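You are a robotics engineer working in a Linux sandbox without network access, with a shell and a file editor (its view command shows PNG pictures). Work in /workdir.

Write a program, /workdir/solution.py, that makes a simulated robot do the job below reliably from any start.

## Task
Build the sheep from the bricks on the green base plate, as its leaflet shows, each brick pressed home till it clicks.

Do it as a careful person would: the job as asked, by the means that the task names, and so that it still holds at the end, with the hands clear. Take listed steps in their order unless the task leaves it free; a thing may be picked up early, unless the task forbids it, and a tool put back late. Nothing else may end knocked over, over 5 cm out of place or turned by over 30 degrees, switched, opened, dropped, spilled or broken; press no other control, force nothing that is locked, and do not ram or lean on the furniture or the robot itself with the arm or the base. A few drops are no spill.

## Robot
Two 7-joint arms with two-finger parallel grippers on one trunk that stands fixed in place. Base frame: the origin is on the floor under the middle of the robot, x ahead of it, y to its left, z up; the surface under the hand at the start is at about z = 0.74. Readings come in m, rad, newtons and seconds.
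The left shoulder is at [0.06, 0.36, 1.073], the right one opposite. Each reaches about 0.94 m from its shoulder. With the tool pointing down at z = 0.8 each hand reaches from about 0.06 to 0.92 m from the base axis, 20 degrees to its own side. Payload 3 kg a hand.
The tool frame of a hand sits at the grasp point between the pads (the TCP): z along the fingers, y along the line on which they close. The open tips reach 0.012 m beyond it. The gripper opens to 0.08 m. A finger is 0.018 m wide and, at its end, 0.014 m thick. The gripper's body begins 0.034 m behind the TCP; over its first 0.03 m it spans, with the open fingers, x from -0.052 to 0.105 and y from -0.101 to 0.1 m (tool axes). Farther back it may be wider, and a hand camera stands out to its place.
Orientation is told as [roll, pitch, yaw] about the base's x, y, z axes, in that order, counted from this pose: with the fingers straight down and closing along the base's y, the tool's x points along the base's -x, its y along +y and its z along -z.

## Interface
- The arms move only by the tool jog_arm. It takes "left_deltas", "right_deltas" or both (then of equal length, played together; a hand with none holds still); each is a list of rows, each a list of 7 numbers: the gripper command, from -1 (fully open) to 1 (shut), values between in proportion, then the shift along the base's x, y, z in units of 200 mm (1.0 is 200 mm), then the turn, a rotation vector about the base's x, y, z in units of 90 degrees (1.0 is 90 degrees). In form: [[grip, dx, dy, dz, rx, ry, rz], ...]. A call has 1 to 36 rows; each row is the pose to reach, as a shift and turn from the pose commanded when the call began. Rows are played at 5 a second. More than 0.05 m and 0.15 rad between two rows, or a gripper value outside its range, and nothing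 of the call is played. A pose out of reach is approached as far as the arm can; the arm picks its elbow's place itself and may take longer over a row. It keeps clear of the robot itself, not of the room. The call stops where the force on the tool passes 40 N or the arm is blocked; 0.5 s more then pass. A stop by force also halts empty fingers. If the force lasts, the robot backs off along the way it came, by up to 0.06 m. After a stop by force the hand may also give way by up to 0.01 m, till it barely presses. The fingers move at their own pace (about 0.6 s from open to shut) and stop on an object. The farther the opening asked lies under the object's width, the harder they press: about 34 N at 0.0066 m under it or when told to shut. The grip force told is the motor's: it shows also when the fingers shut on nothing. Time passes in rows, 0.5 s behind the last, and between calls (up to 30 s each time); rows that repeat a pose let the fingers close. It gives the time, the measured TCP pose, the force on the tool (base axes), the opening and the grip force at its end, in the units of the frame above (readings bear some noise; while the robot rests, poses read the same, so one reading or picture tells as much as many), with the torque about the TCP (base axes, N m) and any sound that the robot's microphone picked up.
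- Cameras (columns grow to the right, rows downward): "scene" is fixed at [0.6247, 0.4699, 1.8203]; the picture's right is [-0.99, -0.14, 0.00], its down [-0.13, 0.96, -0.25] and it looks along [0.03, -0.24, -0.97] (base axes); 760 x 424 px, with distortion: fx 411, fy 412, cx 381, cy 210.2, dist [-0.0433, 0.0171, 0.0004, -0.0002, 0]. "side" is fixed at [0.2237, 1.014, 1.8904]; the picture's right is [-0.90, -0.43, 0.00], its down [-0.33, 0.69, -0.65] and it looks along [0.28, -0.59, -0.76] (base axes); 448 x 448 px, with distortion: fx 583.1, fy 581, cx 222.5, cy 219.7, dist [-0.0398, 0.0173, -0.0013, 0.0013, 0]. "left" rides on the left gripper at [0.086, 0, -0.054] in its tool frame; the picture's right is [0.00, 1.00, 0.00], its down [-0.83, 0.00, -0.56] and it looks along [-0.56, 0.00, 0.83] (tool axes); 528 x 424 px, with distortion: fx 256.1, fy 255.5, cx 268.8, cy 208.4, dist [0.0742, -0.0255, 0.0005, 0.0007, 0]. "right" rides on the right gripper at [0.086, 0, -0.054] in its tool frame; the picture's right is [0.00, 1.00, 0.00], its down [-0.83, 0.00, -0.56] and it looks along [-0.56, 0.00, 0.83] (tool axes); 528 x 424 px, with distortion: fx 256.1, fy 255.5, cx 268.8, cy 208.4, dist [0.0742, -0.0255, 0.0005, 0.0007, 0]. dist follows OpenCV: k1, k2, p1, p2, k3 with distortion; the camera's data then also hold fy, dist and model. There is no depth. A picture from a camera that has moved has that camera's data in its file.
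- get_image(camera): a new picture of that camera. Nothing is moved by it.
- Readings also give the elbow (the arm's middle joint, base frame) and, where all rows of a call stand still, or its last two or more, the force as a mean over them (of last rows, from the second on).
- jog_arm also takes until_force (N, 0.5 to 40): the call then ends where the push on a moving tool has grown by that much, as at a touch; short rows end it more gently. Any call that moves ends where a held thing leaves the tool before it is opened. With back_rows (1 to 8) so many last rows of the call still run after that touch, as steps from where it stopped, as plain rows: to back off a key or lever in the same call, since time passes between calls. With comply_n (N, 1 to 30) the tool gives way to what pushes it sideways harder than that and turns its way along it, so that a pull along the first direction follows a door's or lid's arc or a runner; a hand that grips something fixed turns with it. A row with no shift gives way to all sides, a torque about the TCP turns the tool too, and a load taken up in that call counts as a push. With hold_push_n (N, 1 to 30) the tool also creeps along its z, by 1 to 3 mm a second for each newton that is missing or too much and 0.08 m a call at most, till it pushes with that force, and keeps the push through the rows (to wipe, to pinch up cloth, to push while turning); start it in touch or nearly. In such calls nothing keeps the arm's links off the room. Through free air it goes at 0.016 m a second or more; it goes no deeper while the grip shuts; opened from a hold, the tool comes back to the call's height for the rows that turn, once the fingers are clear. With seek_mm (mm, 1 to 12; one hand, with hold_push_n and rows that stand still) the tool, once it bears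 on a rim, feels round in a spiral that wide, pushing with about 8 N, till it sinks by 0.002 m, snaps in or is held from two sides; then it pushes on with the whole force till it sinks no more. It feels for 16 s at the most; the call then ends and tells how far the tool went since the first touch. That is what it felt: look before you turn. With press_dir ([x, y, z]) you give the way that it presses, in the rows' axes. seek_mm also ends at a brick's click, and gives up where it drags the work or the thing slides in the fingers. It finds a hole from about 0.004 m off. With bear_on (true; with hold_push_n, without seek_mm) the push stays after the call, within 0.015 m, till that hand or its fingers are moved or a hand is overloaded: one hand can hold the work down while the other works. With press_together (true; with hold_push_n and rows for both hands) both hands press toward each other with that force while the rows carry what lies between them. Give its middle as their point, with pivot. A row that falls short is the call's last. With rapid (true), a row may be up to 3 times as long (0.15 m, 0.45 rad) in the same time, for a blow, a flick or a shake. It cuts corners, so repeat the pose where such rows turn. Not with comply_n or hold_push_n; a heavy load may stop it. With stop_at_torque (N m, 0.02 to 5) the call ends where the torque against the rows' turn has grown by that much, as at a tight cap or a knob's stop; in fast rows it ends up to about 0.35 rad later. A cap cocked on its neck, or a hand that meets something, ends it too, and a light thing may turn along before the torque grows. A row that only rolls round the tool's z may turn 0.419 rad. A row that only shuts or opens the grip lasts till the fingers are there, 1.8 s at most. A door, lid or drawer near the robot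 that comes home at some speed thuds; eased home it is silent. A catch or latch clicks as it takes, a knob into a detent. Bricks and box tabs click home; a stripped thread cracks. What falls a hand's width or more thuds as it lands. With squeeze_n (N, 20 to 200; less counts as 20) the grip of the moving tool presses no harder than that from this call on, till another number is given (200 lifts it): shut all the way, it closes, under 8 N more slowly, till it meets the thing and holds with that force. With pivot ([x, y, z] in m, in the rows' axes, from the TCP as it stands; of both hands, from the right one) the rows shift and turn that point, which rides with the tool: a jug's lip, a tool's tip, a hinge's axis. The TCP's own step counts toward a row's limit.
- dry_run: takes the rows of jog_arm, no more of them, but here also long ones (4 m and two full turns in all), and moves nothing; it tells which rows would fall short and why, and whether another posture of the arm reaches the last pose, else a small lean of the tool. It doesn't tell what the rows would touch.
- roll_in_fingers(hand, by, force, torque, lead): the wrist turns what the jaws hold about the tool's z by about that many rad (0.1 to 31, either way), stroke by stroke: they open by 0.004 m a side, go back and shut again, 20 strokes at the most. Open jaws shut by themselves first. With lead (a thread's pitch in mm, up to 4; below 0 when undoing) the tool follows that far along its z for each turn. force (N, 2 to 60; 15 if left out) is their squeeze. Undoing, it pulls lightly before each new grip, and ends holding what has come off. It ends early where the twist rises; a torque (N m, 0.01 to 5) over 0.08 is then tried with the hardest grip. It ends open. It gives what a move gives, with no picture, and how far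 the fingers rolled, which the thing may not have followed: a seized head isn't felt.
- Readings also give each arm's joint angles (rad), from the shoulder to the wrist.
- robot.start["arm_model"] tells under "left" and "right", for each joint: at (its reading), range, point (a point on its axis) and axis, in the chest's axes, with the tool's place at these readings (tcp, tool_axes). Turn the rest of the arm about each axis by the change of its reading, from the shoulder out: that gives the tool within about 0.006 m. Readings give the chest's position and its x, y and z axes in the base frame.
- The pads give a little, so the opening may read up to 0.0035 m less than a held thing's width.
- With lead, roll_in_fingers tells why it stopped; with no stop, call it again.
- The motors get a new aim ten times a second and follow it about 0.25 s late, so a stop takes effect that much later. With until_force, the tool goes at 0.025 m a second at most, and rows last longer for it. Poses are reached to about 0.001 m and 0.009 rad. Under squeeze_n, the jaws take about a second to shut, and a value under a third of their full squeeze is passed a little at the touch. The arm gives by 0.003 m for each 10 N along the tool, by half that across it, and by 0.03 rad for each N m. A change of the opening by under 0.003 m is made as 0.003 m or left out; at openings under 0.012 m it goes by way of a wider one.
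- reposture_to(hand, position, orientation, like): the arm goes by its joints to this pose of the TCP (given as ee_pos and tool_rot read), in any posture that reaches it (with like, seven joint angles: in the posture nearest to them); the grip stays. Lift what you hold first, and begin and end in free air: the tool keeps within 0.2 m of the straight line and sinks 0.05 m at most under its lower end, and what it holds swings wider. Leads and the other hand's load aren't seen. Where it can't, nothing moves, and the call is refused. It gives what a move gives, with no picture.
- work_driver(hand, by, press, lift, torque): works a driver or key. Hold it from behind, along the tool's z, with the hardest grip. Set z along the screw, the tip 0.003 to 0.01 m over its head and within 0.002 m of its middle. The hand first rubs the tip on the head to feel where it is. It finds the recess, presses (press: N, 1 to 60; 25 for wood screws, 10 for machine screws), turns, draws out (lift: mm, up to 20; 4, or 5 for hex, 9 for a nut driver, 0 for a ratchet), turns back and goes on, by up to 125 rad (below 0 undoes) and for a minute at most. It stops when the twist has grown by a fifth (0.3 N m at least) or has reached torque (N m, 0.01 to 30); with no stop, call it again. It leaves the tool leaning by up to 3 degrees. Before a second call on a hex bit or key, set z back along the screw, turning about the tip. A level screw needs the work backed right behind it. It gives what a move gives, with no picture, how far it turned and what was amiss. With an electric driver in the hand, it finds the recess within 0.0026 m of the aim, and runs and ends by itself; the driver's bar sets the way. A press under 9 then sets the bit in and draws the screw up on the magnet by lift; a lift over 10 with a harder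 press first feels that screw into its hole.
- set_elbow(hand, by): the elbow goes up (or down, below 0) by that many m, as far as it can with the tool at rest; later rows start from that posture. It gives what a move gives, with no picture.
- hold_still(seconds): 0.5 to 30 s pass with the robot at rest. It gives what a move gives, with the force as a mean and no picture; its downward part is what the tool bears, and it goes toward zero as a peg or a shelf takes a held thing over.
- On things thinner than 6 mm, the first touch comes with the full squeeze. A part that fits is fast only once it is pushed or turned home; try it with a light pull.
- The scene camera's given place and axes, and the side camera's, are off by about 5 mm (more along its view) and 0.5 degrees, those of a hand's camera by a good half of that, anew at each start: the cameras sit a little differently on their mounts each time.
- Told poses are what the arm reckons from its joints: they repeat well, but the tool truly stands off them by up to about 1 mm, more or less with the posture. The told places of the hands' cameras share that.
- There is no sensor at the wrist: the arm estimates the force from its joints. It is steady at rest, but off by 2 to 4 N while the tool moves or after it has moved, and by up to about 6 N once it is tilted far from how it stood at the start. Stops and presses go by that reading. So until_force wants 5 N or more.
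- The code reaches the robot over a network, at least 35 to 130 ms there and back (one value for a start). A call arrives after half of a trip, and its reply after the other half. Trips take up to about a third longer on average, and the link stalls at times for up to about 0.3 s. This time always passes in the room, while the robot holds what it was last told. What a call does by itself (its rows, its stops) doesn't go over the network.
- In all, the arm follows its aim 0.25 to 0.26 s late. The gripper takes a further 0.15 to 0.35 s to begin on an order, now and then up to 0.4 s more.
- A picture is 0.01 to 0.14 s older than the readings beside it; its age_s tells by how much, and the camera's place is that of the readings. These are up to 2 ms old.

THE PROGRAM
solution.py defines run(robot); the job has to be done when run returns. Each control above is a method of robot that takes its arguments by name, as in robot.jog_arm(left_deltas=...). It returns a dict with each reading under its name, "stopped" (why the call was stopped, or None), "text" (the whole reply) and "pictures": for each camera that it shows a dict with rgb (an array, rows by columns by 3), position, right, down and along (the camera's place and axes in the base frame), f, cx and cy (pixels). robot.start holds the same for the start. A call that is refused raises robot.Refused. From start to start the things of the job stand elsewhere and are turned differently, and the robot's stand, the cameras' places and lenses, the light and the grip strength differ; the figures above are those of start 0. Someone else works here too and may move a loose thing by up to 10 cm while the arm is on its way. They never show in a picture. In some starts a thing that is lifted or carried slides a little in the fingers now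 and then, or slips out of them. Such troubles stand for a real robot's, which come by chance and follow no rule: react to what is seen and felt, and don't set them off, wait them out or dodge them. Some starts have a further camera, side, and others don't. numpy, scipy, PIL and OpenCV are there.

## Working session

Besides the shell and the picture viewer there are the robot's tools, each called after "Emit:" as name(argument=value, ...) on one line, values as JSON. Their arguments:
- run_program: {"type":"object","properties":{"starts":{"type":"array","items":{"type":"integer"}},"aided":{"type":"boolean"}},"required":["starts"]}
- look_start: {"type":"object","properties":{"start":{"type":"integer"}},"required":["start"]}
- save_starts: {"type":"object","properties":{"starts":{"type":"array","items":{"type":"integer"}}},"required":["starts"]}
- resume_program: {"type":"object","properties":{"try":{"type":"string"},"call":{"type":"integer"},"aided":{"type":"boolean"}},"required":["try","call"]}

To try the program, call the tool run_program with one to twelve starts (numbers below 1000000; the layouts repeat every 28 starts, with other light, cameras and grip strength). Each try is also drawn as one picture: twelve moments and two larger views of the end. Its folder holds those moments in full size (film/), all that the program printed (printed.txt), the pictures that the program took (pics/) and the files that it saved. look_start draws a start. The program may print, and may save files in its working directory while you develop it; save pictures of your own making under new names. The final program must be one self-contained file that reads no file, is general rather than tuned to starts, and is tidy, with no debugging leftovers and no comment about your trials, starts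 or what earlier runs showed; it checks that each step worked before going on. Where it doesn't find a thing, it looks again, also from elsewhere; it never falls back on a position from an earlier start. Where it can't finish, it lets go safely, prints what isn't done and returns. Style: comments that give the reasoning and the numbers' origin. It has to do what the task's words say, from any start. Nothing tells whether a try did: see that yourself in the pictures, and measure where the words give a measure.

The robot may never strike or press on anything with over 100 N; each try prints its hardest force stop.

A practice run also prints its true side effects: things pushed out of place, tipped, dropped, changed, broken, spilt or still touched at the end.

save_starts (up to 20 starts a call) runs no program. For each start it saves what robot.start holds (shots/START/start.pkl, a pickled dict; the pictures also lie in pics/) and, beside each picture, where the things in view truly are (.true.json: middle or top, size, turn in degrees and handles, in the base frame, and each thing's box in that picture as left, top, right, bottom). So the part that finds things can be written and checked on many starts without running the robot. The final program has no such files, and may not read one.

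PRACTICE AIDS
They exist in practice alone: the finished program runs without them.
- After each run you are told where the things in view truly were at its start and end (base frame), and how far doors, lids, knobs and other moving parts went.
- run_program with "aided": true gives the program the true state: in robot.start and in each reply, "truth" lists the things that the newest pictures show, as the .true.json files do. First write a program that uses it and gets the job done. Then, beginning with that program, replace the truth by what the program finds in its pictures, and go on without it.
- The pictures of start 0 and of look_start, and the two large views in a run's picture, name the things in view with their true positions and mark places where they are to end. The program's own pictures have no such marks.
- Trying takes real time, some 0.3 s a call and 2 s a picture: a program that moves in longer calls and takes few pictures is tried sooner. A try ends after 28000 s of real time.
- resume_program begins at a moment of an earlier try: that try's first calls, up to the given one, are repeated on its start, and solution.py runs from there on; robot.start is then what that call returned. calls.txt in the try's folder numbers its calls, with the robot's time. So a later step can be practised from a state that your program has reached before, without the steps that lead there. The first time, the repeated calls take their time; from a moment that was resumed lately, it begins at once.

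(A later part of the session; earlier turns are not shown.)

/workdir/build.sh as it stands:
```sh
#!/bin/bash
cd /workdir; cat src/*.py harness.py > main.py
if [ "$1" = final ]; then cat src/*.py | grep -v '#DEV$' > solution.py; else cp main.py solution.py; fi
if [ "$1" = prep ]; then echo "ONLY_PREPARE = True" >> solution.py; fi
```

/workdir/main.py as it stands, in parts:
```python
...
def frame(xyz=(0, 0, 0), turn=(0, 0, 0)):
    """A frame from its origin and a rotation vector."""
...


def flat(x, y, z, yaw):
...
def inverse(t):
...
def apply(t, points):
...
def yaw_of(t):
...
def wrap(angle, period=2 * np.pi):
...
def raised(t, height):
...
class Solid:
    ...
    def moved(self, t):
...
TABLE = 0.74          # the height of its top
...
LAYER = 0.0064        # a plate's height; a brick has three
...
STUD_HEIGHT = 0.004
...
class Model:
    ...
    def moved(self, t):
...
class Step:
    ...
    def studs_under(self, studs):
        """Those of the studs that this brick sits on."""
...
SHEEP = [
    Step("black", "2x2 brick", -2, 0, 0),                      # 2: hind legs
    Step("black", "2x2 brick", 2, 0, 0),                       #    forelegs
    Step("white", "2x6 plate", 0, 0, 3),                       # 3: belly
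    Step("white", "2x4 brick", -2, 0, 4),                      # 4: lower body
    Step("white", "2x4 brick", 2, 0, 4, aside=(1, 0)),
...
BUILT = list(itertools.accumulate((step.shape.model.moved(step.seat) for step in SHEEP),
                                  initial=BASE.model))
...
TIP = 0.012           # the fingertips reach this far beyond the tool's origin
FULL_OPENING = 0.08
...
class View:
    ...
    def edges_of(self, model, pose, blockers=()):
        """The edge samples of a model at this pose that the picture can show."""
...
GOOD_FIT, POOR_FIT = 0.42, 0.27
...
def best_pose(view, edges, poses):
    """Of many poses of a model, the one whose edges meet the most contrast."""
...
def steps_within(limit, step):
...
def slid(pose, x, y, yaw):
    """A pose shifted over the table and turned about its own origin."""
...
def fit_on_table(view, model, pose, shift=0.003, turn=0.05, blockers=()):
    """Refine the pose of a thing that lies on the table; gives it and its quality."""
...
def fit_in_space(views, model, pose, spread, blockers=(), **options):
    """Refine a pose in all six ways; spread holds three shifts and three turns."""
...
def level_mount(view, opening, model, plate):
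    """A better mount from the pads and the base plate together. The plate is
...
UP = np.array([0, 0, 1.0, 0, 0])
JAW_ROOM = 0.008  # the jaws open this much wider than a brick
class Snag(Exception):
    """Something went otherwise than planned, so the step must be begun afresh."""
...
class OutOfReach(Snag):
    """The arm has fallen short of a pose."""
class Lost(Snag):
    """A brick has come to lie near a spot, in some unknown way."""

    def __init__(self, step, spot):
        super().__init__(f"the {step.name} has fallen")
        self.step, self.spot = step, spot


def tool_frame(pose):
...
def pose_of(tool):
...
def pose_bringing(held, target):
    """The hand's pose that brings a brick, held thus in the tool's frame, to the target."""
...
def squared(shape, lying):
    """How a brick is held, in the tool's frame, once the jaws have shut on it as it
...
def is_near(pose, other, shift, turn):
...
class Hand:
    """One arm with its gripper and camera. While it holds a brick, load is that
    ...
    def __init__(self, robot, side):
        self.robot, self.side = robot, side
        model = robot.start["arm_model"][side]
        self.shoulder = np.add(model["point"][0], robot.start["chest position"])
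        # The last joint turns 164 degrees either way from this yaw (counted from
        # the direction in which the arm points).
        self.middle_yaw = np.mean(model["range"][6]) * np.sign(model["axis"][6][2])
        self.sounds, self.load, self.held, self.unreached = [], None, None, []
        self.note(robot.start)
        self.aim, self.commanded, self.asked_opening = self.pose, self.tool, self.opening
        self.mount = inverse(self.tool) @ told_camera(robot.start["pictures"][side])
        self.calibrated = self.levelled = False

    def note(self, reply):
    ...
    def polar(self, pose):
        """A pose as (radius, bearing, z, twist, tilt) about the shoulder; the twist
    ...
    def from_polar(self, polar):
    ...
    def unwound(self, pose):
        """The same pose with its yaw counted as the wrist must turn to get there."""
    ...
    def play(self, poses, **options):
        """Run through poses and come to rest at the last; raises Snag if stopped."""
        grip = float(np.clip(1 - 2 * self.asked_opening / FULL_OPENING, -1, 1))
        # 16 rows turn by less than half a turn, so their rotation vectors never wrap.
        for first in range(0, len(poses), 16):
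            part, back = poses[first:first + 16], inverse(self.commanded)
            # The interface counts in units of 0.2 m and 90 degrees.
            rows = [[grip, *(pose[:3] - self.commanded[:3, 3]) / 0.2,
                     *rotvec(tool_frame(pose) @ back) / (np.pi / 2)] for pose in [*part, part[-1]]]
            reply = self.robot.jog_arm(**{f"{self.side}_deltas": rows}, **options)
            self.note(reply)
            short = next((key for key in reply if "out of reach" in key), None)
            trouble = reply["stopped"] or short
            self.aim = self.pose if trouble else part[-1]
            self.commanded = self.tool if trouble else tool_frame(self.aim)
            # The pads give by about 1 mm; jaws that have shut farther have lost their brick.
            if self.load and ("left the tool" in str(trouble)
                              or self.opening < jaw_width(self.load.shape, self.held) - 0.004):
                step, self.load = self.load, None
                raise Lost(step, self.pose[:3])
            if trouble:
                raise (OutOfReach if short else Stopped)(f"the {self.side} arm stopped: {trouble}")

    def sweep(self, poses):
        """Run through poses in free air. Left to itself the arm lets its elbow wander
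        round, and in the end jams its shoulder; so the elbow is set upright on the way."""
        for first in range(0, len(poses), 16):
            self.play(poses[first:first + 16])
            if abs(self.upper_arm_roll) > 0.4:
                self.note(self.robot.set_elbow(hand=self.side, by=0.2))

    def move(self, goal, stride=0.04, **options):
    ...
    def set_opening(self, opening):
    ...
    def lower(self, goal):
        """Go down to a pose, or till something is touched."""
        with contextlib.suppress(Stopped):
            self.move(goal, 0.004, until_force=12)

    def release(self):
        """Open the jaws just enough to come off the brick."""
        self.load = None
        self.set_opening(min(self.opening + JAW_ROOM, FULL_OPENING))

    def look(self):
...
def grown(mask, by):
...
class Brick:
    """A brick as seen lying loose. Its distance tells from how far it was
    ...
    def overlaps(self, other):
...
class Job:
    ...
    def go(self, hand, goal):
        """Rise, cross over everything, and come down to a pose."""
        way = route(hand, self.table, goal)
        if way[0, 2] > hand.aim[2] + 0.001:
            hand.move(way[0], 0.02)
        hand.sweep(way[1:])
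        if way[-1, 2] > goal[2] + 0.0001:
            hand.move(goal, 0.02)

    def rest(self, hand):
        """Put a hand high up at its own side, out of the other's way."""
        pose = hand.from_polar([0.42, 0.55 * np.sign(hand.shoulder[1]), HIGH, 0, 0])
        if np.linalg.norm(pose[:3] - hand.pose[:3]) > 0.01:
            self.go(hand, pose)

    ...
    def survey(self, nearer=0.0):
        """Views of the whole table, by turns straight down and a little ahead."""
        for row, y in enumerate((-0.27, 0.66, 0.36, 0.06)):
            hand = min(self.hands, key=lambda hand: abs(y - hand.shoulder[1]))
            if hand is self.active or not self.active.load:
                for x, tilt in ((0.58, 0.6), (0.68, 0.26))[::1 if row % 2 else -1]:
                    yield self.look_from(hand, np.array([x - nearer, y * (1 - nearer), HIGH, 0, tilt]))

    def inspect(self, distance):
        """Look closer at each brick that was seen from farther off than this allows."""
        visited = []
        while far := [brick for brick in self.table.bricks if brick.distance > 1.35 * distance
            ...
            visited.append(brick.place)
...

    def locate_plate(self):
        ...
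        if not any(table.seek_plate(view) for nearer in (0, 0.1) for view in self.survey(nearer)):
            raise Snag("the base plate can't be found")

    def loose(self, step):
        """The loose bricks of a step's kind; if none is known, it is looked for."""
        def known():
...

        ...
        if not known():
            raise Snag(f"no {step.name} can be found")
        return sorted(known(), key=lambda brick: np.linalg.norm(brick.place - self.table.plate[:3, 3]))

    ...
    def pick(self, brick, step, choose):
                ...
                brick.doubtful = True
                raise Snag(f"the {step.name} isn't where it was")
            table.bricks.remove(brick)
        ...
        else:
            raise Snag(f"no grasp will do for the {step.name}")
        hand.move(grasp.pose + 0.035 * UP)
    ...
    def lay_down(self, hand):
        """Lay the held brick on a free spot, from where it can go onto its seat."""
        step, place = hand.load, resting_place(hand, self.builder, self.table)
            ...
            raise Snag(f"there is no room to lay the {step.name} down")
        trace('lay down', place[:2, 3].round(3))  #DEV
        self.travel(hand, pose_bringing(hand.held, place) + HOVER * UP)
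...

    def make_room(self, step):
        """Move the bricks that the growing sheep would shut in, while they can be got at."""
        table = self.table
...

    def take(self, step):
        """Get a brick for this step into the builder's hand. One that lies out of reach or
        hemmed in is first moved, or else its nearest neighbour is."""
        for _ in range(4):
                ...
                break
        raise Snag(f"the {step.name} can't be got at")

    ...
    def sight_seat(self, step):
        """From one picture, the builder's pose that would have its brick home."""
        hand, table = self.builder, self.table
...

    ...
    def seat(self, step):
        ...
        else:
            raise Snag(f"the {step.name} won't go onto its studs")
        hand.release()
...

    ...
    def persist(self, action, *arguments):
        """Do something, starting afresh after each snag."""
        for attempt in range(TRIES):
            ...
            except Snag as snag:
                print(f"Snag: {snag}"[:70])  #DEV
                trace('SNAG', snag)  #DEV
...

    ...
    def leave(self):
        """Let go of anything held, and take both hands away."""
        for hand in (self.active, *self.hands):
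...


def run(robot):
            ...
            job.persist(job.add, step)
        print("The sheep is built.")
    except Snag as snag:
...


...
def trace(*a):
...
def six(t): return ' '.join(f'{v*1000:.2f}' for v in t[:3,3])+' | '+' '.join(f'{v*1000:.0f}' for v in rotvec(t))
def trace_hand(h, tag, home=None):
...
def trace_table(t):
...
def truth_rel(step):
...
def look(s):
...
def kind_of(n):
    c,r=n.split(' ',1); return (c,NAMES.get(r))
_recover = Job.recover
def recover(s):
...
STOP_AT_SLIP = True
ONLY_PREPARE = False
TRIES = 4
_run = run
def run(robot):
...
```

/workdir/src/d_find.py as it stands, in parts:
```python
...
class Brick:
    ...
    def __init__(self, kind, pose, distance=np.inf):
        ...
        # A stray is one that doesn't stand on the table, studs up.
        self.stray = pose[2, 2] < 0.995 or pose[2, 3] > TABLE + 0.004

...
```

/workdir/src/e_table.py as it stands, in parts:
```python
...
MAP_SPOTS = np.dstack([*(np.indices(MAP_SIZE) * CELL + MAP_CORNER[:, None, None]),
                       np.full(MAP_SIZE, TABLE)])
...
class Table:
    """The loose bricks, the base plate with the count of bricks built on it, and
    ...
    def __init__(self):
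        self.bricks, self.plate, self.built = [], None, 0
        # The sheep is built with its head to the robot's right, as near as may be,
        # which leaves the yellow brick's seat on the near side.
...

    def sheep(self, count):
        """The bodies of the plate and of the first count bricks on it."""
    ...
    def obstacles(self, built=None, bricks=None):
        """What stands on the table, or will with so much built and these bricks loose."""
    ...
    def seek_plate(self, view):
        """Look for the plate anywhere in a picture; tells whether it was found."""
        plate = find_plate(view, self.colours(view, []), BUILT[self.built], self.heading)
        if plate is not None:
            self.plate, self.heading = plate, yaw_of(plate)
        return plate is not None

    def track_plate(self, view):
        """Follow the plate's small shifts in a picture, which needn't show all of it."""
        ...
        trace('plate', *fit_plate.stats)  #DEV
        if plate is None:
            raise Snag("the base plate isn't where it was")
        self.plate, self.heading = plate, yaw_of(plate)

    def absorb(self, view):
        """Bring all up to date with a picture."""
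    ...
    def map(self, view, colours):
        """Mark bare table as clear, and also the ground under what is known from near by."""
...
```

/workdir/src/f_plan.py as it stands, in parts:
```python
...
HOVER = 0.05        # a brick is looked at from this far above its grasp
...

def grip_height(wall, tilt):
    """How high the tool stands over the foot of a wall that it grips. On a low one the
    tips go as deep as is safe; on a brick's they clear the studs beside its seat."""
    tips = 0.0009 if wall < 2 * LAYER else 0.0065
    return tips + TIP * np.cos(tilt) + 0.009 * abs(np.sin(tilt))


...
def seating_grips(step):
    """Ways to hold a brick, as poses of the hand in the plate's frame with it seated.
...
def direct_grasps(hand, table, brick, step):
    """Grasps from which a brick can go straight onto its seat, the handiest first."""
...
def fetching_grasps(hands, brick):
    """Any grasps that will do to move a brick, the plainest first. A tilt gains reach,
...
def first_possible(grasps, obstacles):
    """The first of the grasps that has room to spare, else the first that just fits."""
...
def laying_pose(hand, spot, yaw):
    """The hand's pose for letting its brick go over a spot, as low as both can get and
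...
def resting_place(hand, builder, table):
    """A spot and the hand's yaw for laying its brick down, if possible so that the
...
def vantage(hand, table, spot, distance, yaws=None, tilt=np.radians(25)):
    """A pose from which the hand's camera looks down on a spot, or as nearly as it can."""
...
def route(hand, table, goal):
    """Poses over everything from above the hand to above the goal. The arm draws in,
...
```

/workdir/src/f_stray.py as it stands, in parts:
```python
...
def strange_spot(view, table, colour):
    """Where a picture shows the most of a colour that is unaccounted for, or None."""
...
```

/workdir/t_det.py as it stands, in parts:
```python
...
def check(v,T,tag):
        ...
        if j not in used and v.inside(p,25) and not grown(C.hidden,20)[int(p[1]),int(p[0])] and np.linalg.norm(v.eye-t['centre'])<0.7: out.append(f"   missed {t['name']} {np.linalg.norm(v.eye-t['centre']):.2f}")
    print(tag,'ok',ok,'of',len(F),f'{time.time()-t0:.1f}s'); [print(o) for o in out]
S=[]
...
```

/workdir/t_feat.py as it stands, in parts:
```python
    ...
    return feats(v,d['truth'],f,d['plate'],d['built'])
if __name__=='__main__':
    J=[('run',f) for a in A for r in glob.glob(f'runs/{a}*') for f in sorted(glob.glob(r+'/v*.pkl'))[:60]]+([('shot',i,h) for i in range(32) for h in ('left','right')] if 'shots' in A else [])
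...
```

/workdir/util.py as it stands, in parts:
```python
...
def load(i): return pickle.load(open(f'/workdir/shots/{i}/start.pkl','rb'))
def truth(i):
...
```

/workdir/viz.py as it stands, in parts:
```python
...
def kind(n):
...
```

```bash
cd /workdir && cat > src/g_job.py <<'EOF'


# ----------------------------------------------------------------------------
# The job
# ----------------------------------------------------------------------------

HIGH = TABLE + 0.31  # from here the fingertips pass over the cards, 0.27 m high
TRIES = 12           # for each brick; righting a fallen one takes up to four of them
HOME = 0.0016        # a brick this near its seat is home; unclicked, it stands 2.7 mm higher or more


def search_offsets(grasps):
    """Where to try a brick, in the tool's x and y: at its seat as seen, and then all
    round. Studs catch it within 0.8 mm; the ring widens with each new grasp."""
    angles = np.pi * (grasps / 4 + np.array([0, 1, 0.5, 1.5]))
    return np.vstack([(0, 0), (0.0008 + 0.0004 * (grasps % 4)) * np.c_[np.cos(angles), np.sin(angles)]])


def check_hold(view, hand):
    """See that the brick still sits in the jaws as it was picked, or has merely slid
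    straight up or down. The sight of it on the table was surer than one from so
    aslant, so only such a slide is taken over from this picture."""
    shape = hand.load.shape
    # Counted about the grasp point, in the tool's axes.
    model = shape.model.moved(hand.held)
    edges = view.edges_of(model, view.tool)
    spread = [0.0015, 0.0004, 0.0006, 0.004, 0.012, 0.06 if shape.form == "round" else 0.004]
    slides = np.array([raised(view.tool, height) for height in np.arange(-0.011, 0.005, 0.0003)])
    swivels = np.array([view.tool @ frame((x, 0, z), (0, pitch, 0)) for x, z, pitch in itertools.product(
        steps_within(0.008, 0.0007), steps_within(0.008, 0.0007), steps_within(0.3, 0.03))])
    slide = best_pose(view, edges, slides)
    still, slid_down, swivelled = (fit_in_space([view], model, pose, spread)[1]
                                   for pose in (view.tool, slide, best_pose(view, edges, swivels)))
    trace('held', round(still, 2), 'slid', round(slid_down, 2), round(1000 * (slide - view.tool)[2, 3], 1), 'swivel', round(swivelled, 2), six(inverse(view.tool) @ best_pose(view, edges, swivels)))  #DEV
    if max(still, slid_down) < max(POOR_FIT, 0.75 * swivelled):
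        raise Snag(f"the {hand.load.name} doesn't sit right in the fingers")
    if slid_down > still + 0.05:
        hand.held = inverse(view.tool) @ slide @ hand.held


class Job:
    def __init__(self, robot):
        # The hand that does the building comes first.
        self.hands = [Hand(robot, "left"), Hand(robot, "right")]
        self.active, self.table = self.hands[0], Table()
        self.fallen = None  # the Lost of a brick that has yet to be found and righted
        self.grasps = dict.fromkeys(SHEEP, 0)

    @property
    def builder(self):
        return self.hands[0]

    # -- Getting about -------------------------------------------------------

    def go(self, hand, goal):
        """Rise, cross over everything, and come down to a pose."""
        try:
            way = route(hand, self.table, goal)
            if way[0, 2] > hand.aim[2] + 0.001:
                hand.move(way[0], 0.02)
            hand.sweep(way[1:])
            if way[-1, 2] > goal[2] + 0.0001:
                hand.move(goal, 0.02)
        except OutOfReach:
            hand.unreached.append(hand.unwound(goal))
            raise

    def rest(self, hand):
        """Put a hand high up at its own side, out of the other's way."""
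        pose = hand.from_polar([0.42, 0.55 * np.sign(hand.shoulder[1]), HIGH, 0, 0])
        if np.linalg.norm(pose[:3] - hand.pose[:3]) > 0.01:
            self.go(hand, pose)

    def travel(self, hand, goal):
        self.rest(self.hands[1 - self.hands.index(hand)])
        self.active = hand
        self.go(hand, goal)

    # -- Looking round -------------------------------------------------------

    def look_from(self, hand, pose):
        self.travel(hand, pose)
        view = hand.look()
        self.table.absorb(view)
        trace_table(self.table)  #DEV
        return view

    def looker(self, spot, within):
        """The hand in use if the spot is within its range, else the nearer one."""
        if self.active.load or np.linalg.norm((spot - self.active.shoulder)[:2]) < within:
            return self.active
        return min(self.hands, key=lambda hand: np.linalg.norm(spot - hand.shoulder))

    def look_at(self, spot, distance):
        hand = self.looker(spot, 0.95)
        return self.look_from(hand, vantage(hand, self.table, np.array([*spot[:2], TABLE]), distance))

    def survey(self, nearer=0.0):
        """Views of the whole table, by turns straight down and a little ahead."""
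        for row, y in enumerate((-0.27, 0.66, 0.36, 0.06)):
            hand = min(self.hands, key=lambda hand: abs(y - hand.shoulder[1]))
            if hand is self.active or not self.active.load:
                for x, tilt in ((0.58, 0.6), (0.68, 0.26))[::1 if row % 2 else -1]:
                    yield self.look_from(hand, np.array([x - nearer, y * (1 - nearer), HIGH, 0, tilt]))

    def inspect(self, distance):
        """Look closer at each brick that was seen from farther off than this allows."""
        visited = []
        while far := [brick for brick in self.table.bricks if brick.distance > 1.35 * distance
                      and all(np.linalg.norm(brick.place - place) > 0.02 for place in visited)]:
            brick = max(far, key=lambda brick: brick.place[1])
            visited.append(brick.place)
            group = [other.place for other in far if np.linalg.norm(other.place - brick.place) < 0.7 * distance]
            self.look_at(np.mean(group, axis=0), distance)
            brick.doubtful = True

    def locate_plate(self):
        table = self.table
        if table.plate is not None:
            for distance in (0.3, 0.4):
                if table.seek_plate(self.look_at(table.plate[:3, 3], distance)):
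                    return
        if not any(table.seek_plate(view) for nearer in (0, 0.1) for view in self.survey(nearer)):
            raise Snag("the base plate can't be found")

    def loose(self, step):
        """The loose bricks of a step's kind; if none is known, it is looked for."""
        def known():
            return [brick for brick in self.table.bricks
                    if brick.kind == step.kind and not (brick.doubtful or brick.stray)]

        if not known():
            self.inspect(0.22)
        if not known():
            any(known() for nearer in (0.1, 0) for _ in self.survey(nearer))
        if not known():
            # It may have been taken for another.
            self.inspect(0.15)
        if not known():
            raise Lost(step, None)
        return sorted(known(), key=lambda brick: np.linalg.norm(brick.place - self.table.plate[:3, 3]))

    def prepare(self):
        list(self.survey())
        self.locate_plate()
        self.inspect(0.22)

    def choose_builder(self):
        """The hand nearest to the plate builds, with its camera calibrated on that."""
        table = self.table
        self.hands.sort(key=lambda hand: np.linalg.norm(table.plate[:3, 3] - hand.shoulder))
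        hand, model = self.builder, BUILT[table.built]
        if not hand.levelled:
            height = model.studs[:, 2].max() + 0.068
            poses = [pose_of(table.plate @ tool_frame([0, 0, height, yaw, 0])) for yaw in (0, np.pi)]
            hand.asked_opening = FULL_OPENING
            self.travel(hand, min(poses, key=lambda pose: abs(hand.polar(pose)[3])))
            view = hand.look()
            table.track_plate(view)
            before = hand.mount  #DEV
            hand.mount, hand.levelled = level_mount(view, hand.opening, model, table.plate), True
            trace('levelled', six(hand.mount @ inverse(before)))  #DEV

    # -- Picking up and laying down ------------------------------------------

    def among_others(self, brick):
        return self.table.obstacles(bricks=[other for other in self.table.bricks if other is not brick])

    def direct_grasp(self, brick, step):
        return first_possible(direct_grasps(self.builder, self.table, brick, step), self.among_others(brick))

    def fetching_grasp(self, brick, _step):
        return first_possible(fetching_grasps(self.hands, brick), self.among_others(brick))

    def hover(self, brick, step, choose):
        """Go over a brick and look at it from there, till the grasp that choose gives
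        for it is right below the hand. Gives that grasp."""
        table, grasp = self.table, choose(brick, step)
        for _ in range(3):
            hand = grasp.hand
            trace('pick', step.name, hand.side, grasp.pose.round(3), 'opening', grasp.opening)  #DEV
            hand.asked_opening = FULL_OPENING
            view = self.look_from(hand, grasp.pose + HOVER * UP)
            brick = next((new for new in table.bricks if new.kind == brick.kind and new.overlaps(brick)), brick)
            pose, quality = fit_on_table(view, brick.shape.model, brick.pose)
            trace('hover', round(quality, 2), brick in table.bricks)  #DEV
            if brick not in table.bricks or quality < GOOD_FIT:
                brick.doubtful = True
                raise Snag(f"the {step.name} isn't where it was")
            table.bricks.remove(brick)
            brick = Brick(brick.kind, pose, np.linalg.norm(brick.place - view.eye))
            table.bricks.append(brick)
            grasp = choose(brick, step)
            if not grasp:
                break
            if grasp.hand is hand and is_near(grasp.pose + HOVER * UP, hand.pose, 0.012, 0.2):
                return grasp
        raise Snag(f"no grasp will do for the {step.name}")

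    def pick(self, grasp, step):
        """From above a grasp, go down and take its brick."""
        hand = grasp.hand
        hand.move(grasp.pose + 0.035 * UP)
        hand.set_opening(grasp.opening)
        self.table.bricks.remove(grasp.brick)
        arrived = hand.lower(grasp.pose) or hand.pose[2] < grasp.pose[2] + 0.002
        if arrived:
            hand.set_opening(0)
        trace_hand(hand, 'shut')  #DEV
        if not (arrived and grasp.width - 0.004 < hand.opening < grasp.width + 0.003):
            hand.let_go(grasp.opening)
            raise Lost(step, grasp.brick.place)
        hand.load, hand.held = step, squared(step.shape, inverse(hand.tool) @ grasp.lying)
        self.fallen = None

    def lay_down(self, hand):
        """Lay the held brick on a free spot, from where it can go onto its seat."""
        step = hand.load
        pose, laid = laying_pose(hand, *resting_place(hand, self.builder, self.table))
        trace('lay down', pose.round(3), 'stray' * bool(laid.stray))  #DEV
        self.travel(hand, pose + 0.03 * UP)
        hand.lower(pose)
        trace_hand(hand, 'laid')  #DEV
        hand.let_go(hand.opening + 2 * JAW_ROOM)
        if laid.stray:
            raise Lost(step, laid.place)
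        self.table.bricks.append(Brick(step.kind, flat(*laid.pose[:2, 3], TABLE, yaw_of(laid.pose)), 0.25))

    def shift(self, brick, step):
        """Move a brick to a better place; tells whether it could be got at."""
        if not self.fetching_grasp(brick, step):
            return False
        self.pick(self.hover(brick, step, self.fetching_grasp), step)
        self.lay_down(self.active)
        return True

    def make_room(self):
        """Move the bricks that the growing sheep would shut in, while they can be got at."""
        table = self.table
        for brick in list(table.bricks):
            last = next((later for later in SHEEP[:table.built:-1] if later.kind == brick.kind), None)
            near = np.linalg.norm(brick.place - table.plate[:3, 3]) < 0.25
            if last and near and brick in table.bricks and not (brick.doubtful or brick.stray):
                grasps = direct_grasps(self.builder, table, brick, last)
                if not first_possible(grasps, table.obstacles(SHEEP.index(last), [])):
                    self.shift(brick, last)

    def take(self, step):
        """Get a brick for this step into the builder's hand. One that lies out of reach or
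        hemmed in is first moved, or else its nearest neighbour is."""
        for _ in range(4):
            bricks = self.loose(step)
            for brick in bricks:
                if self.direct_grasp(brick, step):
                    return self.pick(self.hover(brick, step, self.direct_grasp), step)
            gaps = {other: np.linalg.norm(other.place - bricks[0].place) for other in self.table.bricks}
            near = sorted((other for other in gaps if gaps[other] < 0.12 and not other.stray), key=gaps.get)
            uses = {later.kind: later for later in SHEEP[self.table.built:][::-1]}
            if not any(self.shift(brick, uses[brick.kind]) for brick in bricks + near if brick.kind in uses):
                break
        raise Snag(f"the {step.name} can't be got at")

    # -- Building ------------------------------------------------------------

    def sight_seat(self, step):
        """From one picture, the builder's pose that would have its brick home."""
        hand = self.builder
        view = hand.look()
        check_hold(view, hand)
        self.table.track_plate(view)
        seat = self.table.plate @ step.seat
        trace('sight', six(inverse(seat) @ view.tool @ hand.held), truth_rel(step))  #DEV
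        return hand.unwound(pose_bringing(hand.held, seat))

    def press(self, home, limit):
        """Press down from just over the studs, up to a force; tells whether the brick
        has clicked home, and nothing else has come off."""
        hand = self.builder
        hand.sounds, unloaded = [], hand.force
        outward = np.array([*(home[:2] - hand.shoulder[:2]) / hand.polar(home)[0], 0, 0, 0])
        with contextlib.suppress(Stopped):
            hand.move(home + 0.002 * UP, 0.002)
            trace_hand(hand, 'touch', home)  #DEV
            for _ in range(10):
                force, height = hand.force - unloaded, hand.pose[2] - home[2]
                if force[2] > limit or (hand.sounds and height < 0.001) or height < -0.012:
                    break
                # The arm gives 0.4 mm a newton, and bulges outward as it does; so it is
                # drawn in by as much, and yields to what still pushes it sideways.
                depth = np.clip(0.0004 * (limit + 1 - force[2]), 0.001, 0.003)
                hand.move(hand.aim - depth * (UP + 0.3 * outward) + 0.0002 * np.array([*force[:2], 0, 0, 0]))
                trace_hand(hand, 'press', home)  #DEV
        hand.move(hand.pose + 0.0003 * UP)
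        trace_hand(hand, 'eased', home)  #DEV
        return hand.sounds[-1:] == ["click"] and hand.pose[2] - home[2] < HOME

    def caught(self, step):
        """Whether the studs hold the brick though it isn't home. Lifting it would then
        lift the light base plate too; so it is only nudged, to see if the plate follows."""
        hand, table = self.builder, self.table
        start, model = hand.pose, BUILT[table.built]
        nudge = 0.004 * table.plate[:2, :3] @ (step.aside if step.aside.any() else (0, 1, 0))
        table.track_plate(hand.look())
        hand.move(start + (0, 0, 0.0015, 0, 0))
        hand.move(start + (*nudge, 0.0015, 0, 0), 0.002)
        view = hand.look()
        plate, _ = fit_on_table(view, model, table.plate, 0.006, 0.05, view.carried)
        followed = (plate @ step.seat - table.plate @ step.seat)[:2, 3] @ nudge / (nudge @ nudge)
        trace('caught', round(followed, 2), truth_rel(step))  #DEV
        if followed > 0.5:
            hand.move(start + (0, 0, 0.0015, 0, 0), 0.002)
            hand.move(start)
        return followed > 0.5

    def tamp(self, step):
        """Press a brick that sits on its seat home with the shut fingers; tells if it is."""
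        hand, table = self.builder, self.table
        x, y, z = apply(step.seat, step.shape.model.studs.mean(axis=0))
        poses = [pose_of(table.plate @ tool_frame([x, y, z + STUD_HEIGHT + tip_depth(tilt), yaw, tilt]))
                 for yaw, tilt in (grip[3:] for grip in seating_grips(step))]
        home = hand.unwound(min(poses, key=lambda pose: abs(hand.polar(pose) - hand.polar(hand.pose))[3:].sum()))
        hand.asked_opening = 0
        self.travel(hand, home + 0.03 * UP)
        hand.set_opening(0)
        hand.move(home + 0.007 * UP, 0.005)
        done = self.press(home, 32) or hand.pose[2] - home[2] < HOME
        trace('tamp', done, truth_rel(step))  #DEV
        hand.move(hand.aim + 0.04 * UP, 0.01)
        return done

    def seat(self, step):
        """Put the held brick on its seat, press it home and let go."""
        hand, table = self.builder, self.table
        top = BUILT[table.built].studs[:, 2].max() + STUD_HEIGHT
        above = (max(top - step.seat[2, 3], STUD_HEIGHT) + 0.014) * UP
        self.travel(hand, pose_bringing(hand.held, table.plate @ step.seat) + above)
        home = self.sight_seat(step)
        # It passes its neighbour 2 mm off, and closes up only just over the studs.
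        aside = np.array([*(0.002 * table.plate[:3, :3] @ step.aside), 0, 0])
        hand.move(home + aside + above - 0.004 * UP)
        # Each stud takes about 2.8 N, and the arm stops by itself at 40 N.
        limit = min(12 + 3 * len(step.studs_under(BUILT[table.built].studs)), 32)
        self.grasps[step] += 1
        for x, y in search_offsets(self.grasps[step] - 1):
            hand.move(hand.aim + max(home[2] + 0.009 - hand.aim[2], 0) * UP, 0.005)
            hand.move(home + aside + 0.009 * UP, 0.005, until_force=12)
            home = self.sight_seat(step)
            aim = home + (*apply(flat(0, 0, 0, home[3]), (x, y, 0)), 0, 0)
            hand.move(aim + 0.0065 * UP)
            trace_hand(hand, f'over {1000 * x:.1f},{1000 * y:.1f}', home)  #DEV
            clicked = self.press(aim, limit)
            if clicked or hand.sounds or self.caught(step):
                break
        else:
            raise Snag(f"the {step.name} won't go onto its studs")
        whole = "pop" not in hand.sounds
        hand.let_go(hand.opening + JAW_ROOM)
        if not (clicked and whole or self.tamp(step)):
            raise Lost(step, home[:3])
        self.confirm(step)

    def confirm(self, step):
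        """Count a brick as built in, unless its seat is seen to be empty."""
        table, view = self.table, self.builder.look()
        brick = Brick(step.kind, table.plate @ step.seat)
        colours, outline = table.colours(view, []), grown(brick.outline(view), -2)
        empty = (outline & (colours.table | colours.masks["green"])).sum() / max(outline.sum(), 1)
        trace('confirm', round(empty, 2), truth_rel(step))  #DEV
        if empty > 0.3:
            raise Lost(step, brick.place)
        table.built += 1
        table.track_plate(view)

    # -- After a mishap ------------------------------------------------------

    def look_round(self, step, spot):
        """The brick of a step as it lies near a spot, seen from all sides; or None."""
        table, hand, views = self.table, self.looker(spot, 0.7), []
        hand.asked_opening = FULL_OPENING
        spot = np.array([*spot[:2], TABLE + 0.02])
        yaws = yaw_of(table.plate) + np.arange(4) * np.pi / 2
        poses = [vantage(hand, table, spot, 0.25)]
        for yaw in sorted(yaws, key=lambda yaw: hand.polar(np.array([*spot, yaw, 0]))[3]):
            with contextlib.suppress(Snag):
                poses.append(vantage(hand, table, spot, 0.19, [yaw, yaw - 0.4, yaw + 0.4], 0))
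        for pose in poses:
            self.travel(hand, pose)
            views.append(hand.look())
        return fallen_brick(views, table, step.kind, spot)

    def likely_spots(self, step, spot):
        """Where to look for a fallen brick: near where it was lost, then everywhere."""
        table, bricks = self.table, self.table.bricks
        nearby = [] if spot is None else (self.look_at(spot, distance) for distance in (0.3, 0.42))
        for view in itertools.chain(nearby, self.survey()):
            # A brick that has fallen over may be taken for one of another kind.
            table.bricks = bricks
            strange = strange_spot(view, table, step.kind[0])
            trace('strange', strange, 'lost at', spot)  #DEV
            if strange is not None:
                yield strange
            if spot is not None:
                # From above, it doesn't show against the sheep.
                yield spot
                spot = None

    def gather(self):
        """Find the fallen brick. If it sits on its seat, press it home; if it doesn't
        stand on the table, take it and lay it down, which brings it nearer to upright."""
        table, step = self.table, self.fallen.step
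        for spot in self.likely_spots(step, self.fallen.spot):
            if brick := self.look_round(step, spot):
                break
        else:
            self.fallen = None
            raise Snag(f"no {step.name} can be found")
        self.fallen.spot = brick.place
        trace('found', step.name, 'stray', brick.stray, six(brick.pose), truth_near(brick))  #DEV
        if step is SHEEP[table.built] and sits_on(brick, table.plate @ step.seat) and self.tamp(step):
            self.fallen = None
            return self.confirm(step)
        table.bricks = [other for other in table.bricks if other.stray or not other.overlaps(brick) or brick.stray] + [brick]
        if not brick.stray:
            self.fallen = None
        elif grasp := self.fetching_grasp(brick, step):
            trace('pick stray', grasp.hand.side, grasp.pose.round(3), 'opening', grasp.opening)  #DEV
            self.travel(grasp.hand, grasp.pose + HOVER * UP)
            self.pick(grasp, step)
            self.lay_down(grasp.hand)
        else:
            raise Snag(f"the fallen {step.name} can't be got at")

    def recover(self):
        """After a snag: see what has changed, lay down what is held, gather what has fallen."""
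        table, hand = self.table, self.active
        bricks = [brick for brick in table.bricks if not brick.stray]
        if not (hand.load or self.fallen):
            self.look_at(hand.pose[:3], 0.3)
        if table.plate_moved or self.fallen or not hand.load:
            self.locate_plate()
        if hand.load:
            self.lay_down(hand)
        elif self.fallen:
            table.bricks = bricks
            self.gather()

    def persist(self, action, *arguments):
        """Do something, starting afresh after each snag."""
        for attempt in range(TRIES):
            try:
                if attempt:
                    self.recover()
                return action(*arguments)
            except Snag as snag:
                print(f"Snag: {snag}"[:70])  #DEV
                trace('SNAG', snag)  #DEV
                last = snag
                if isinstance(snag, Lost):
                    self.fallen = snag
        raise last

    def add(self, step):
        if self.table.built == SHEEP.index(step):
            trace('=====', self.table.built, step.name)  #DEV
            self.choose_builder()
            self.make_room()
            self.take(step)
            self.seat(step)

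    def leave(self):
        """Let go of anything held, and take both hands away."""
        for hand in (self.active, *self.hands):
            with contextlib.suppress(Snag):
                if hand.load:
                    self.lay_down(hand)
            with contextlib.suppress(Snag):
                if hand.load:
                    # With no better place for it, it is set down where it is.
                    hand.lower(laying_pose(hand, hand.pose[:3], hand.pose[3])[0])
                    hand.let_go(hand.opening + JAW_ROOM)
                self.rest(hand)


def run(robot):
    job = Job(robot)
    try:
        job.persist(job.prepare)
        for step in SHEEP:
            job.persist(job.add, step)
        print("The sheep is built.")
    except Snag as snag:
        print(f"Giving up: {snag}. Not built in:", ", ".join(step.name for step in SHEEP[job.table.built:]))
    job.leave()
EOF
python - <<'EOF'
import re
def sub(f,a,b):
    s=open(f).read(); assert s.count(a)==1,(f,a,s.count(a)); open(f,'w').write(s.replace(a,b))
sub('src/c_hand.py','''        """Go down to a pose, or till something is touched."""
        with contextlib.suppress(Stopped):
            self.move(goal, 0.004, until_force=12)

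    def release(self):
        """Open the jaws just enough to come off the brick."""
        self.load = None
        self.set_opening(min(self.opening + JAW_ROOM, FULL_OPENING))
''','''        """Go down to a pose, or till something is touched; tells whether it got there."""
        with contextlib.suppress(Stopped):
            self.move(goal, 0.004, until_force=12)
        return self.pose[2] < goal[2] + 0.002

    def let_go(self, opening):
        """Open the jaws so wide, and rise clear of what they held."""
        self.load = None
        self.set_opening(min(opening, FULL_OPENING))
        self.move(self.aim + 0.04 * UP, 0.01)
''')
sub('src/g_job.py','hand.lower(grasp.pose) or hand.pose[2] < grasp.pose[2] + 0.002','hand.lower(grasp.pose)')
sub('src/c_hand.py','''            reply = self.robot.jog_arm(**{f"{self.side}_deltas": rows}, **options)
''','''            try:
                reply = self.robot.jog_arm(**{f"{self.side}_deltas": rows}, **options)
            except self.robot.Refused as refusal:
                raise OutOfReach(f"a move of the {self.side} arm was refused") from refusal
''')
sub('src/c_hand.py','''                self.note(self.robot.set_elbow(hand=self.side, by=0.2))
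''','''                with contextlib.suppress(self.robot.Refused):
                    self.note(self.robot.set_elbow(hand=self.side, by=0.2))
''')
sub('src/c_hand.py','''    """A brick has come to lie near a spot, in some unknown way."""

    def __init__(self, step, spot):
        super().__init__(f"the {step.name} has fallen")
''','''    """A brick lies in some unknown way near a spot; with None for that, anywhere."""

    def __init__(self, step, spot):
        super().__init__(f"the {step.name} has gone astray")
''')
sub('src/f_plan.py','''def grip_height(wall, tilt):''','''def tip_depth(tilt):
    """How far the lowest edge of the fingertips lies below the tool."""
    return TIP * np.cos(tilt) + 0.009 * abs(np.sin(tilt))


def grip_height(wall, tilt):''')
sub('src/f_plan.py','''    tips = 0.0009 if wall < 2 * LAYER else 0.0065
    return tips + TIP * np.cos(tilt) + 0.009 * abs(np.sin(tilt))
''','''    return (0.0009 if wall < 2 * LAYER else 0.0065) + tip_depth(tilt)
''')
sub('src/e_table.py','''        self.bricks, self.plate, self.built = [], None, 0
''','''        self.bricks, self.plate, self.plate_moved, self.built = [], None, False, 0
''')
sub('src/e_table.py','''        if plate is not None:
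            self.plate, self.heading = plate, yaw_of(plate)
        return''','''        if plate is not None:
            self.plate, self.heading, self.plate_moved = plate, yaw_of(plate), False
        return''')
sub('src/e_table.py','''        if plate is None:
            raise Snag("the base''','''        self.plate_moved = plate is None
        if self.plate_moved:
            raise Snag("the base''')
s=open('harness.py').read()
a=s.index('_recover = Job.recover'); b=s.index('ONLY_PREPARE = False')
s=s[:a]+'''def truth_near(brick):
    b=[x for x in SPY.truth or [] if kind_of(x['name'])==brick.kind]
    if not b: return ''
    x=min(b,key=lambda x:np.linalg.norm(x['centre']-brick.place)); return f"TRUE off {((brick.place-x['centre'])*1000).round(0)} tilt {x['tilt']} mine {np.degrees(np.arccos(np.clip(brick.pose[2,2],-1,1))):.0f}"
_fallen_brick = fallen_brick
def fallen_brick(views, table, kind, spot):
    if SPY:
        pickle.dump(dict(views=list(range(SPY.npic-len(views)+1,SPY.npic+1)),kind=kind,spot=spot,plate=table.plate,built=table.built,clear=table.clear,top=table.top,heights=table.heights,bricks=[(b.kind,b.pose,b.distance,b.doubtful) for b in table.bricks]),open(f'fall{SPY.npic:03d}.pkl','wb'))
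    if STOP_AT_FALL: raise KeyboardInterrupt
    return _fallen_brick(views, table, kind, spot)
STOP_AT_FALL = False
'''+s[b:]
s=s.replace("TRIES = 4\n","TRIES = 7\n")
open('harness.py','w').write(s)
EOF
cat >> src/f_stray.py <<'EOF'


def sits_on(brick, seat):
    """Whether a brick lies on its seat, near enough for a push to bring it home."""
    off = inverse(seat) @ brick.pose
    return (np.abs(off[:3, 3]) < (0.002, 0.002, 0.006)).all() and off[2, 2] > 0.98 and abs(wrap(yaw_of(off), brick.shape.period)) < 0.1
EOF
cat > t_plan.py <<'EOF'
# offline test of the planner with true layouts
from main import *
import util,sys,time
class R: pass
def setup(i):
    r=R(); r.start=util.load(i); job=Job(r); t=job.table
    for x in util.truth(i):
        k=kind_of(x['name']); p=flat(*x['centre'][:2],TABLE,np.radians(x['yaw']))
        if k[0]=='green': t.plate=slid(p,0,0,t.heading+wrap(yaw_of(p)-t.heading,np.pi)-yaw_of(p))
        else: t.bricks.append(Brick(k,p,0.2))
    t.heights[:]=TABLE; t.heights[MAP_SPOTS[...,0]<0.27]+=0.04
    return job
def put(h,pose): h.pose=h.aim=h.unwound(pose); h.tool=tool_frame(pose)
def sim(job,first=0):
    t=job.table; out=[]; hi=[0]
    def go(h,goal):
        try:
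            w=route(h,t,goal)
            if h.load: hi.append(w[:,2].max()-TABLE)
        except Snag: out.append(f'NOROUTE {h.side} {h.pose.round(2)} {goal.round(2)}')
        put(h,goal)
    def grab(g,step):
        h=g.hand; h.opening=h.asked_opening=0.08; go(h,g.pose+HOVER*UP); put(h,g.pose); t.bricks.remove(g.brick); h.load,h.held=step,g.held; h.opening=g.width; h.asked_opening=0; return h
    def move(b,step,why):
        g=job.fetching_grasp(b,step)
        if not g: out.append(f'NOFETCH {step.name} {b.place[:2]}'); return False
        h=grab(g,step)
        try: pose,laid=laying_pose(h,*resting_place(h,job.builder,t))
        except Snag: out.append('NOPLACE'); h.load=None; return False
        go(h,pose+0.03*UP); h.load=None
        if laid.stray: out.append('STRAY')
        t.bricks.append(Brick(step.kind,flat(*laid.pose[:2,3],TABLE,yaw_of(laid.pose)))); out.append(f'{why}{h.side[0]}{np.degrees(g.pose[4]):.0f}/{np.degrees(wrap(yaw_of(tool_frame(g.pose)@g.held)-yaw_of(b.pose))):.0f}({step.name[-9:]}{"X" if abs(g.held[1,0])>0.9 else ""})'); return True
    job.hands.sort(key=lambda hand: np.linalg.norm(t.plate[:3, 3] - hand.shoulder))
    for b in list(t.bricks):
        last=next((l for l in SHEEP[:0:-1] if l.kind==b.kind),None)
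        if np.linalg.norm(b.place-t.plate[:3,3])<0.25 and not first_possible(direct_grasps(job.builder,t,b,last),t.obstacles(SHEEP.index(last),[])): move(b,last,'room:')
    for n,step in enumerate(SHEEP):
        t.built=n; bs=[b for b in t.bricks if b.kind==step.kind]
        if not bs: continue
        g=next((g for b in bs if (g:=job.direct_grasp(b,step))),None)
        if not g:
            if not any(move(b,step,'') for b in bs): t.bricks.remove(bs[0]); continue
            g=job.direct_grasp(t.bricks[-1],step)
        if not g: out.append(f'NODIRECT {n}'); continue
        h=grab(g,step)
        top = BUILT[n].studs[:, 2].max() + STUD_HEIGHT
        go(h,pose_bringing(h.held, t.plate @ step.seat)+(max(top - step.seat[2, 3], STUD_HEIGHT) + 0.014) * UP); h.load=None
        if n==14: out.append(f'Y{np.degrees(g.pose[4]):.0f}')
    return out+[f'top {max(hi):.2f}']
if __name__=='__main__':
  for i in (map(int,sys.argv[1:]) if sys.argv[1:] else range(28)):
    t0=time.time(); print(i,*sim(setup(i)),f'{time.time()-t0:.1f}s',flush=True)
EOF
./build.sh && python t_plan.py
```

```text
Traceback (most recent call last):
  File "/workdir/t_plan.py", line 52, in <module>
    t0=time.time(); print(i,*sim(setup(i)),f'{time.time()-t0:.1f}s',flush=True)
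                             ~~~^^^^^^^^^^
  File "/workdir/t_plan.py", line 42, in sim
    if not any(move(b,step,'') for b in bs): t.bricks.remove(bs[0]); continue
           ~~~^^^^^^^^^^^^^^^^^^^^^^^^^^^^^
  File "/workdir/t_plan.py", line 42, in <genexpr>
    if not any(move(b,step,'') for b in bs): t.bricks.remove(bs[0]); continue
               ~~~~^^^^^^^^^^^
  File "/workdir/t_plan.py", line 25, in move
    g=job.fetching_grasp(b,step)
  File "/workdir/main.py", line 1543, in fetching_grasp
    return first_possible(fetching_grasps(self.hands, brick), self.among_others(brick))
                          ~~~~~~~~~~~~~~~^^^^^^^^^^^^^^^^^^^
  File "/workdir/main.py", line 1206, in fetching_grasps
    tilts = np.radians([0, 15, 25, 35, 45, 52] + [-15, -25] * brick.stray)
                                                 ~~~~~~~~~~~^~~~~~~~~~~~~
TypeError: can't multiply sequence by non-int of type 'numpy.bool'
```

```bash
cd /workdir && sed -i 's/self.stray = pose\[2, 2\] < 0.995 or pose\[2, 3\] > TABLE + 0.004/self.stray = bool(pose[2, 2] < 0.995 or pose[2, 3] > TABLE + 0.004)/' src/d_find.py && ./build.sh && python t_plan.py
```

```text
0 r0/0(2x6 plate) Y-18 top 0.16 1.3s
1 l35/0(ite slope) r35/0(und brick) Y-18 top 0.16 1.6s
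2 r0/0(2x6 plate) Y-22 top 0.16 1.5s
3 room:l0/0(ack slope) l0/0(ite slope) r45/0(2x2 brick) Y-18 top 0.16 1.6s
4 l15/0(ack slope) r0/0(und brick) Y-18 top 0.16 1.9s
5 l25/0(1x2 brickX) Y-18 top 0.16 1.5s
6 room:l0/0(2x3 brickX) l15/0(1x2 brick) Y-18 top 0.16 1.4s
7 r0/-0(2x6 plate) r0/0(2x4 brick) r0/-0(ack slope) l45/-8(1x2 brick) Y-18 top 0.16 1.9s
8 room:l15/0(1x2 brickX) Y-18 top 0.16 1.4s
9 room:l15/0(2x3 brickX) r0/0(2x2 plateX) Y-18 top 0.16 1.3s
10 Y-18 top 0.16 1.3s
11 r52/0(2x3 brick) Y-18 top 0.16 1.4s
12 Y-18 top 0.16 1.2s
13 room:l0/0(1x2 brick) Y-18 top 0.16 1.2s
14 room:l0/0(2x2 plate) l25/0(ite slopeX) l25/0(2x3 brickX) Y-18 top 0.16 1.6s
15 room:l0/-0(2x4 brickX) Y-22 top 0.16 1.3s
16 l15/0(2x2 brickX) r0/0(2x2 brick) l15/0(2x4 brickX) r0/0(2x4 brickX) r0/0(2x3 brickX) r15/-0(und brick) Y-18 top 0.16 2.4s
17 r15/0(2x2 brickX) l0/0(2x6 plate) Y-18 top 0.16 1.3s
18 room:l0/0(ack slope) l15/0(2x2 plate) Y-18 top 0.16 1.3s
19 room:l0/-0(ite slope) l15/0(2x2 brick) r25/0(2x2 plate) r35/0(ack slopeX) Y-18 top 0.16 1.6s
20 l15/0(1x4 plateX) r0/0(ack slope) Y-18 top 0.16 1.3s
21 room:l0/0(1x2 brick) l15/8(2x2 plate) Y-18 top 0.16 1.5s
22 room:r0/0(2x2 brickX) r0/0(2x3 brick) l0/-0(ack slope) Y-18 top 0.16 1.7s
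23 room:l0/0(ack slope) room:l0/0(und brick) r0/0(2x2 brickX) Y-22 top 0.16 2.2s
24 room:l0/0(und brick) l15/0(2x3 brickX) Y-18 top 0.16 2.3s
25 l35/-25(ite slope) l45/0(2x4 brick) l15/0(2x2 plate) Y-18 top 0.16 1.5s
26 Y-18 top 0.16 1.1s
27 l25/0(2x4 brick) Y-18 top 0.16 1.3s
```

```bash
cd /workdir
./build.sh && echo "STOP_AT_FALL = True" >> solution.py
```

```text
(no output)
```

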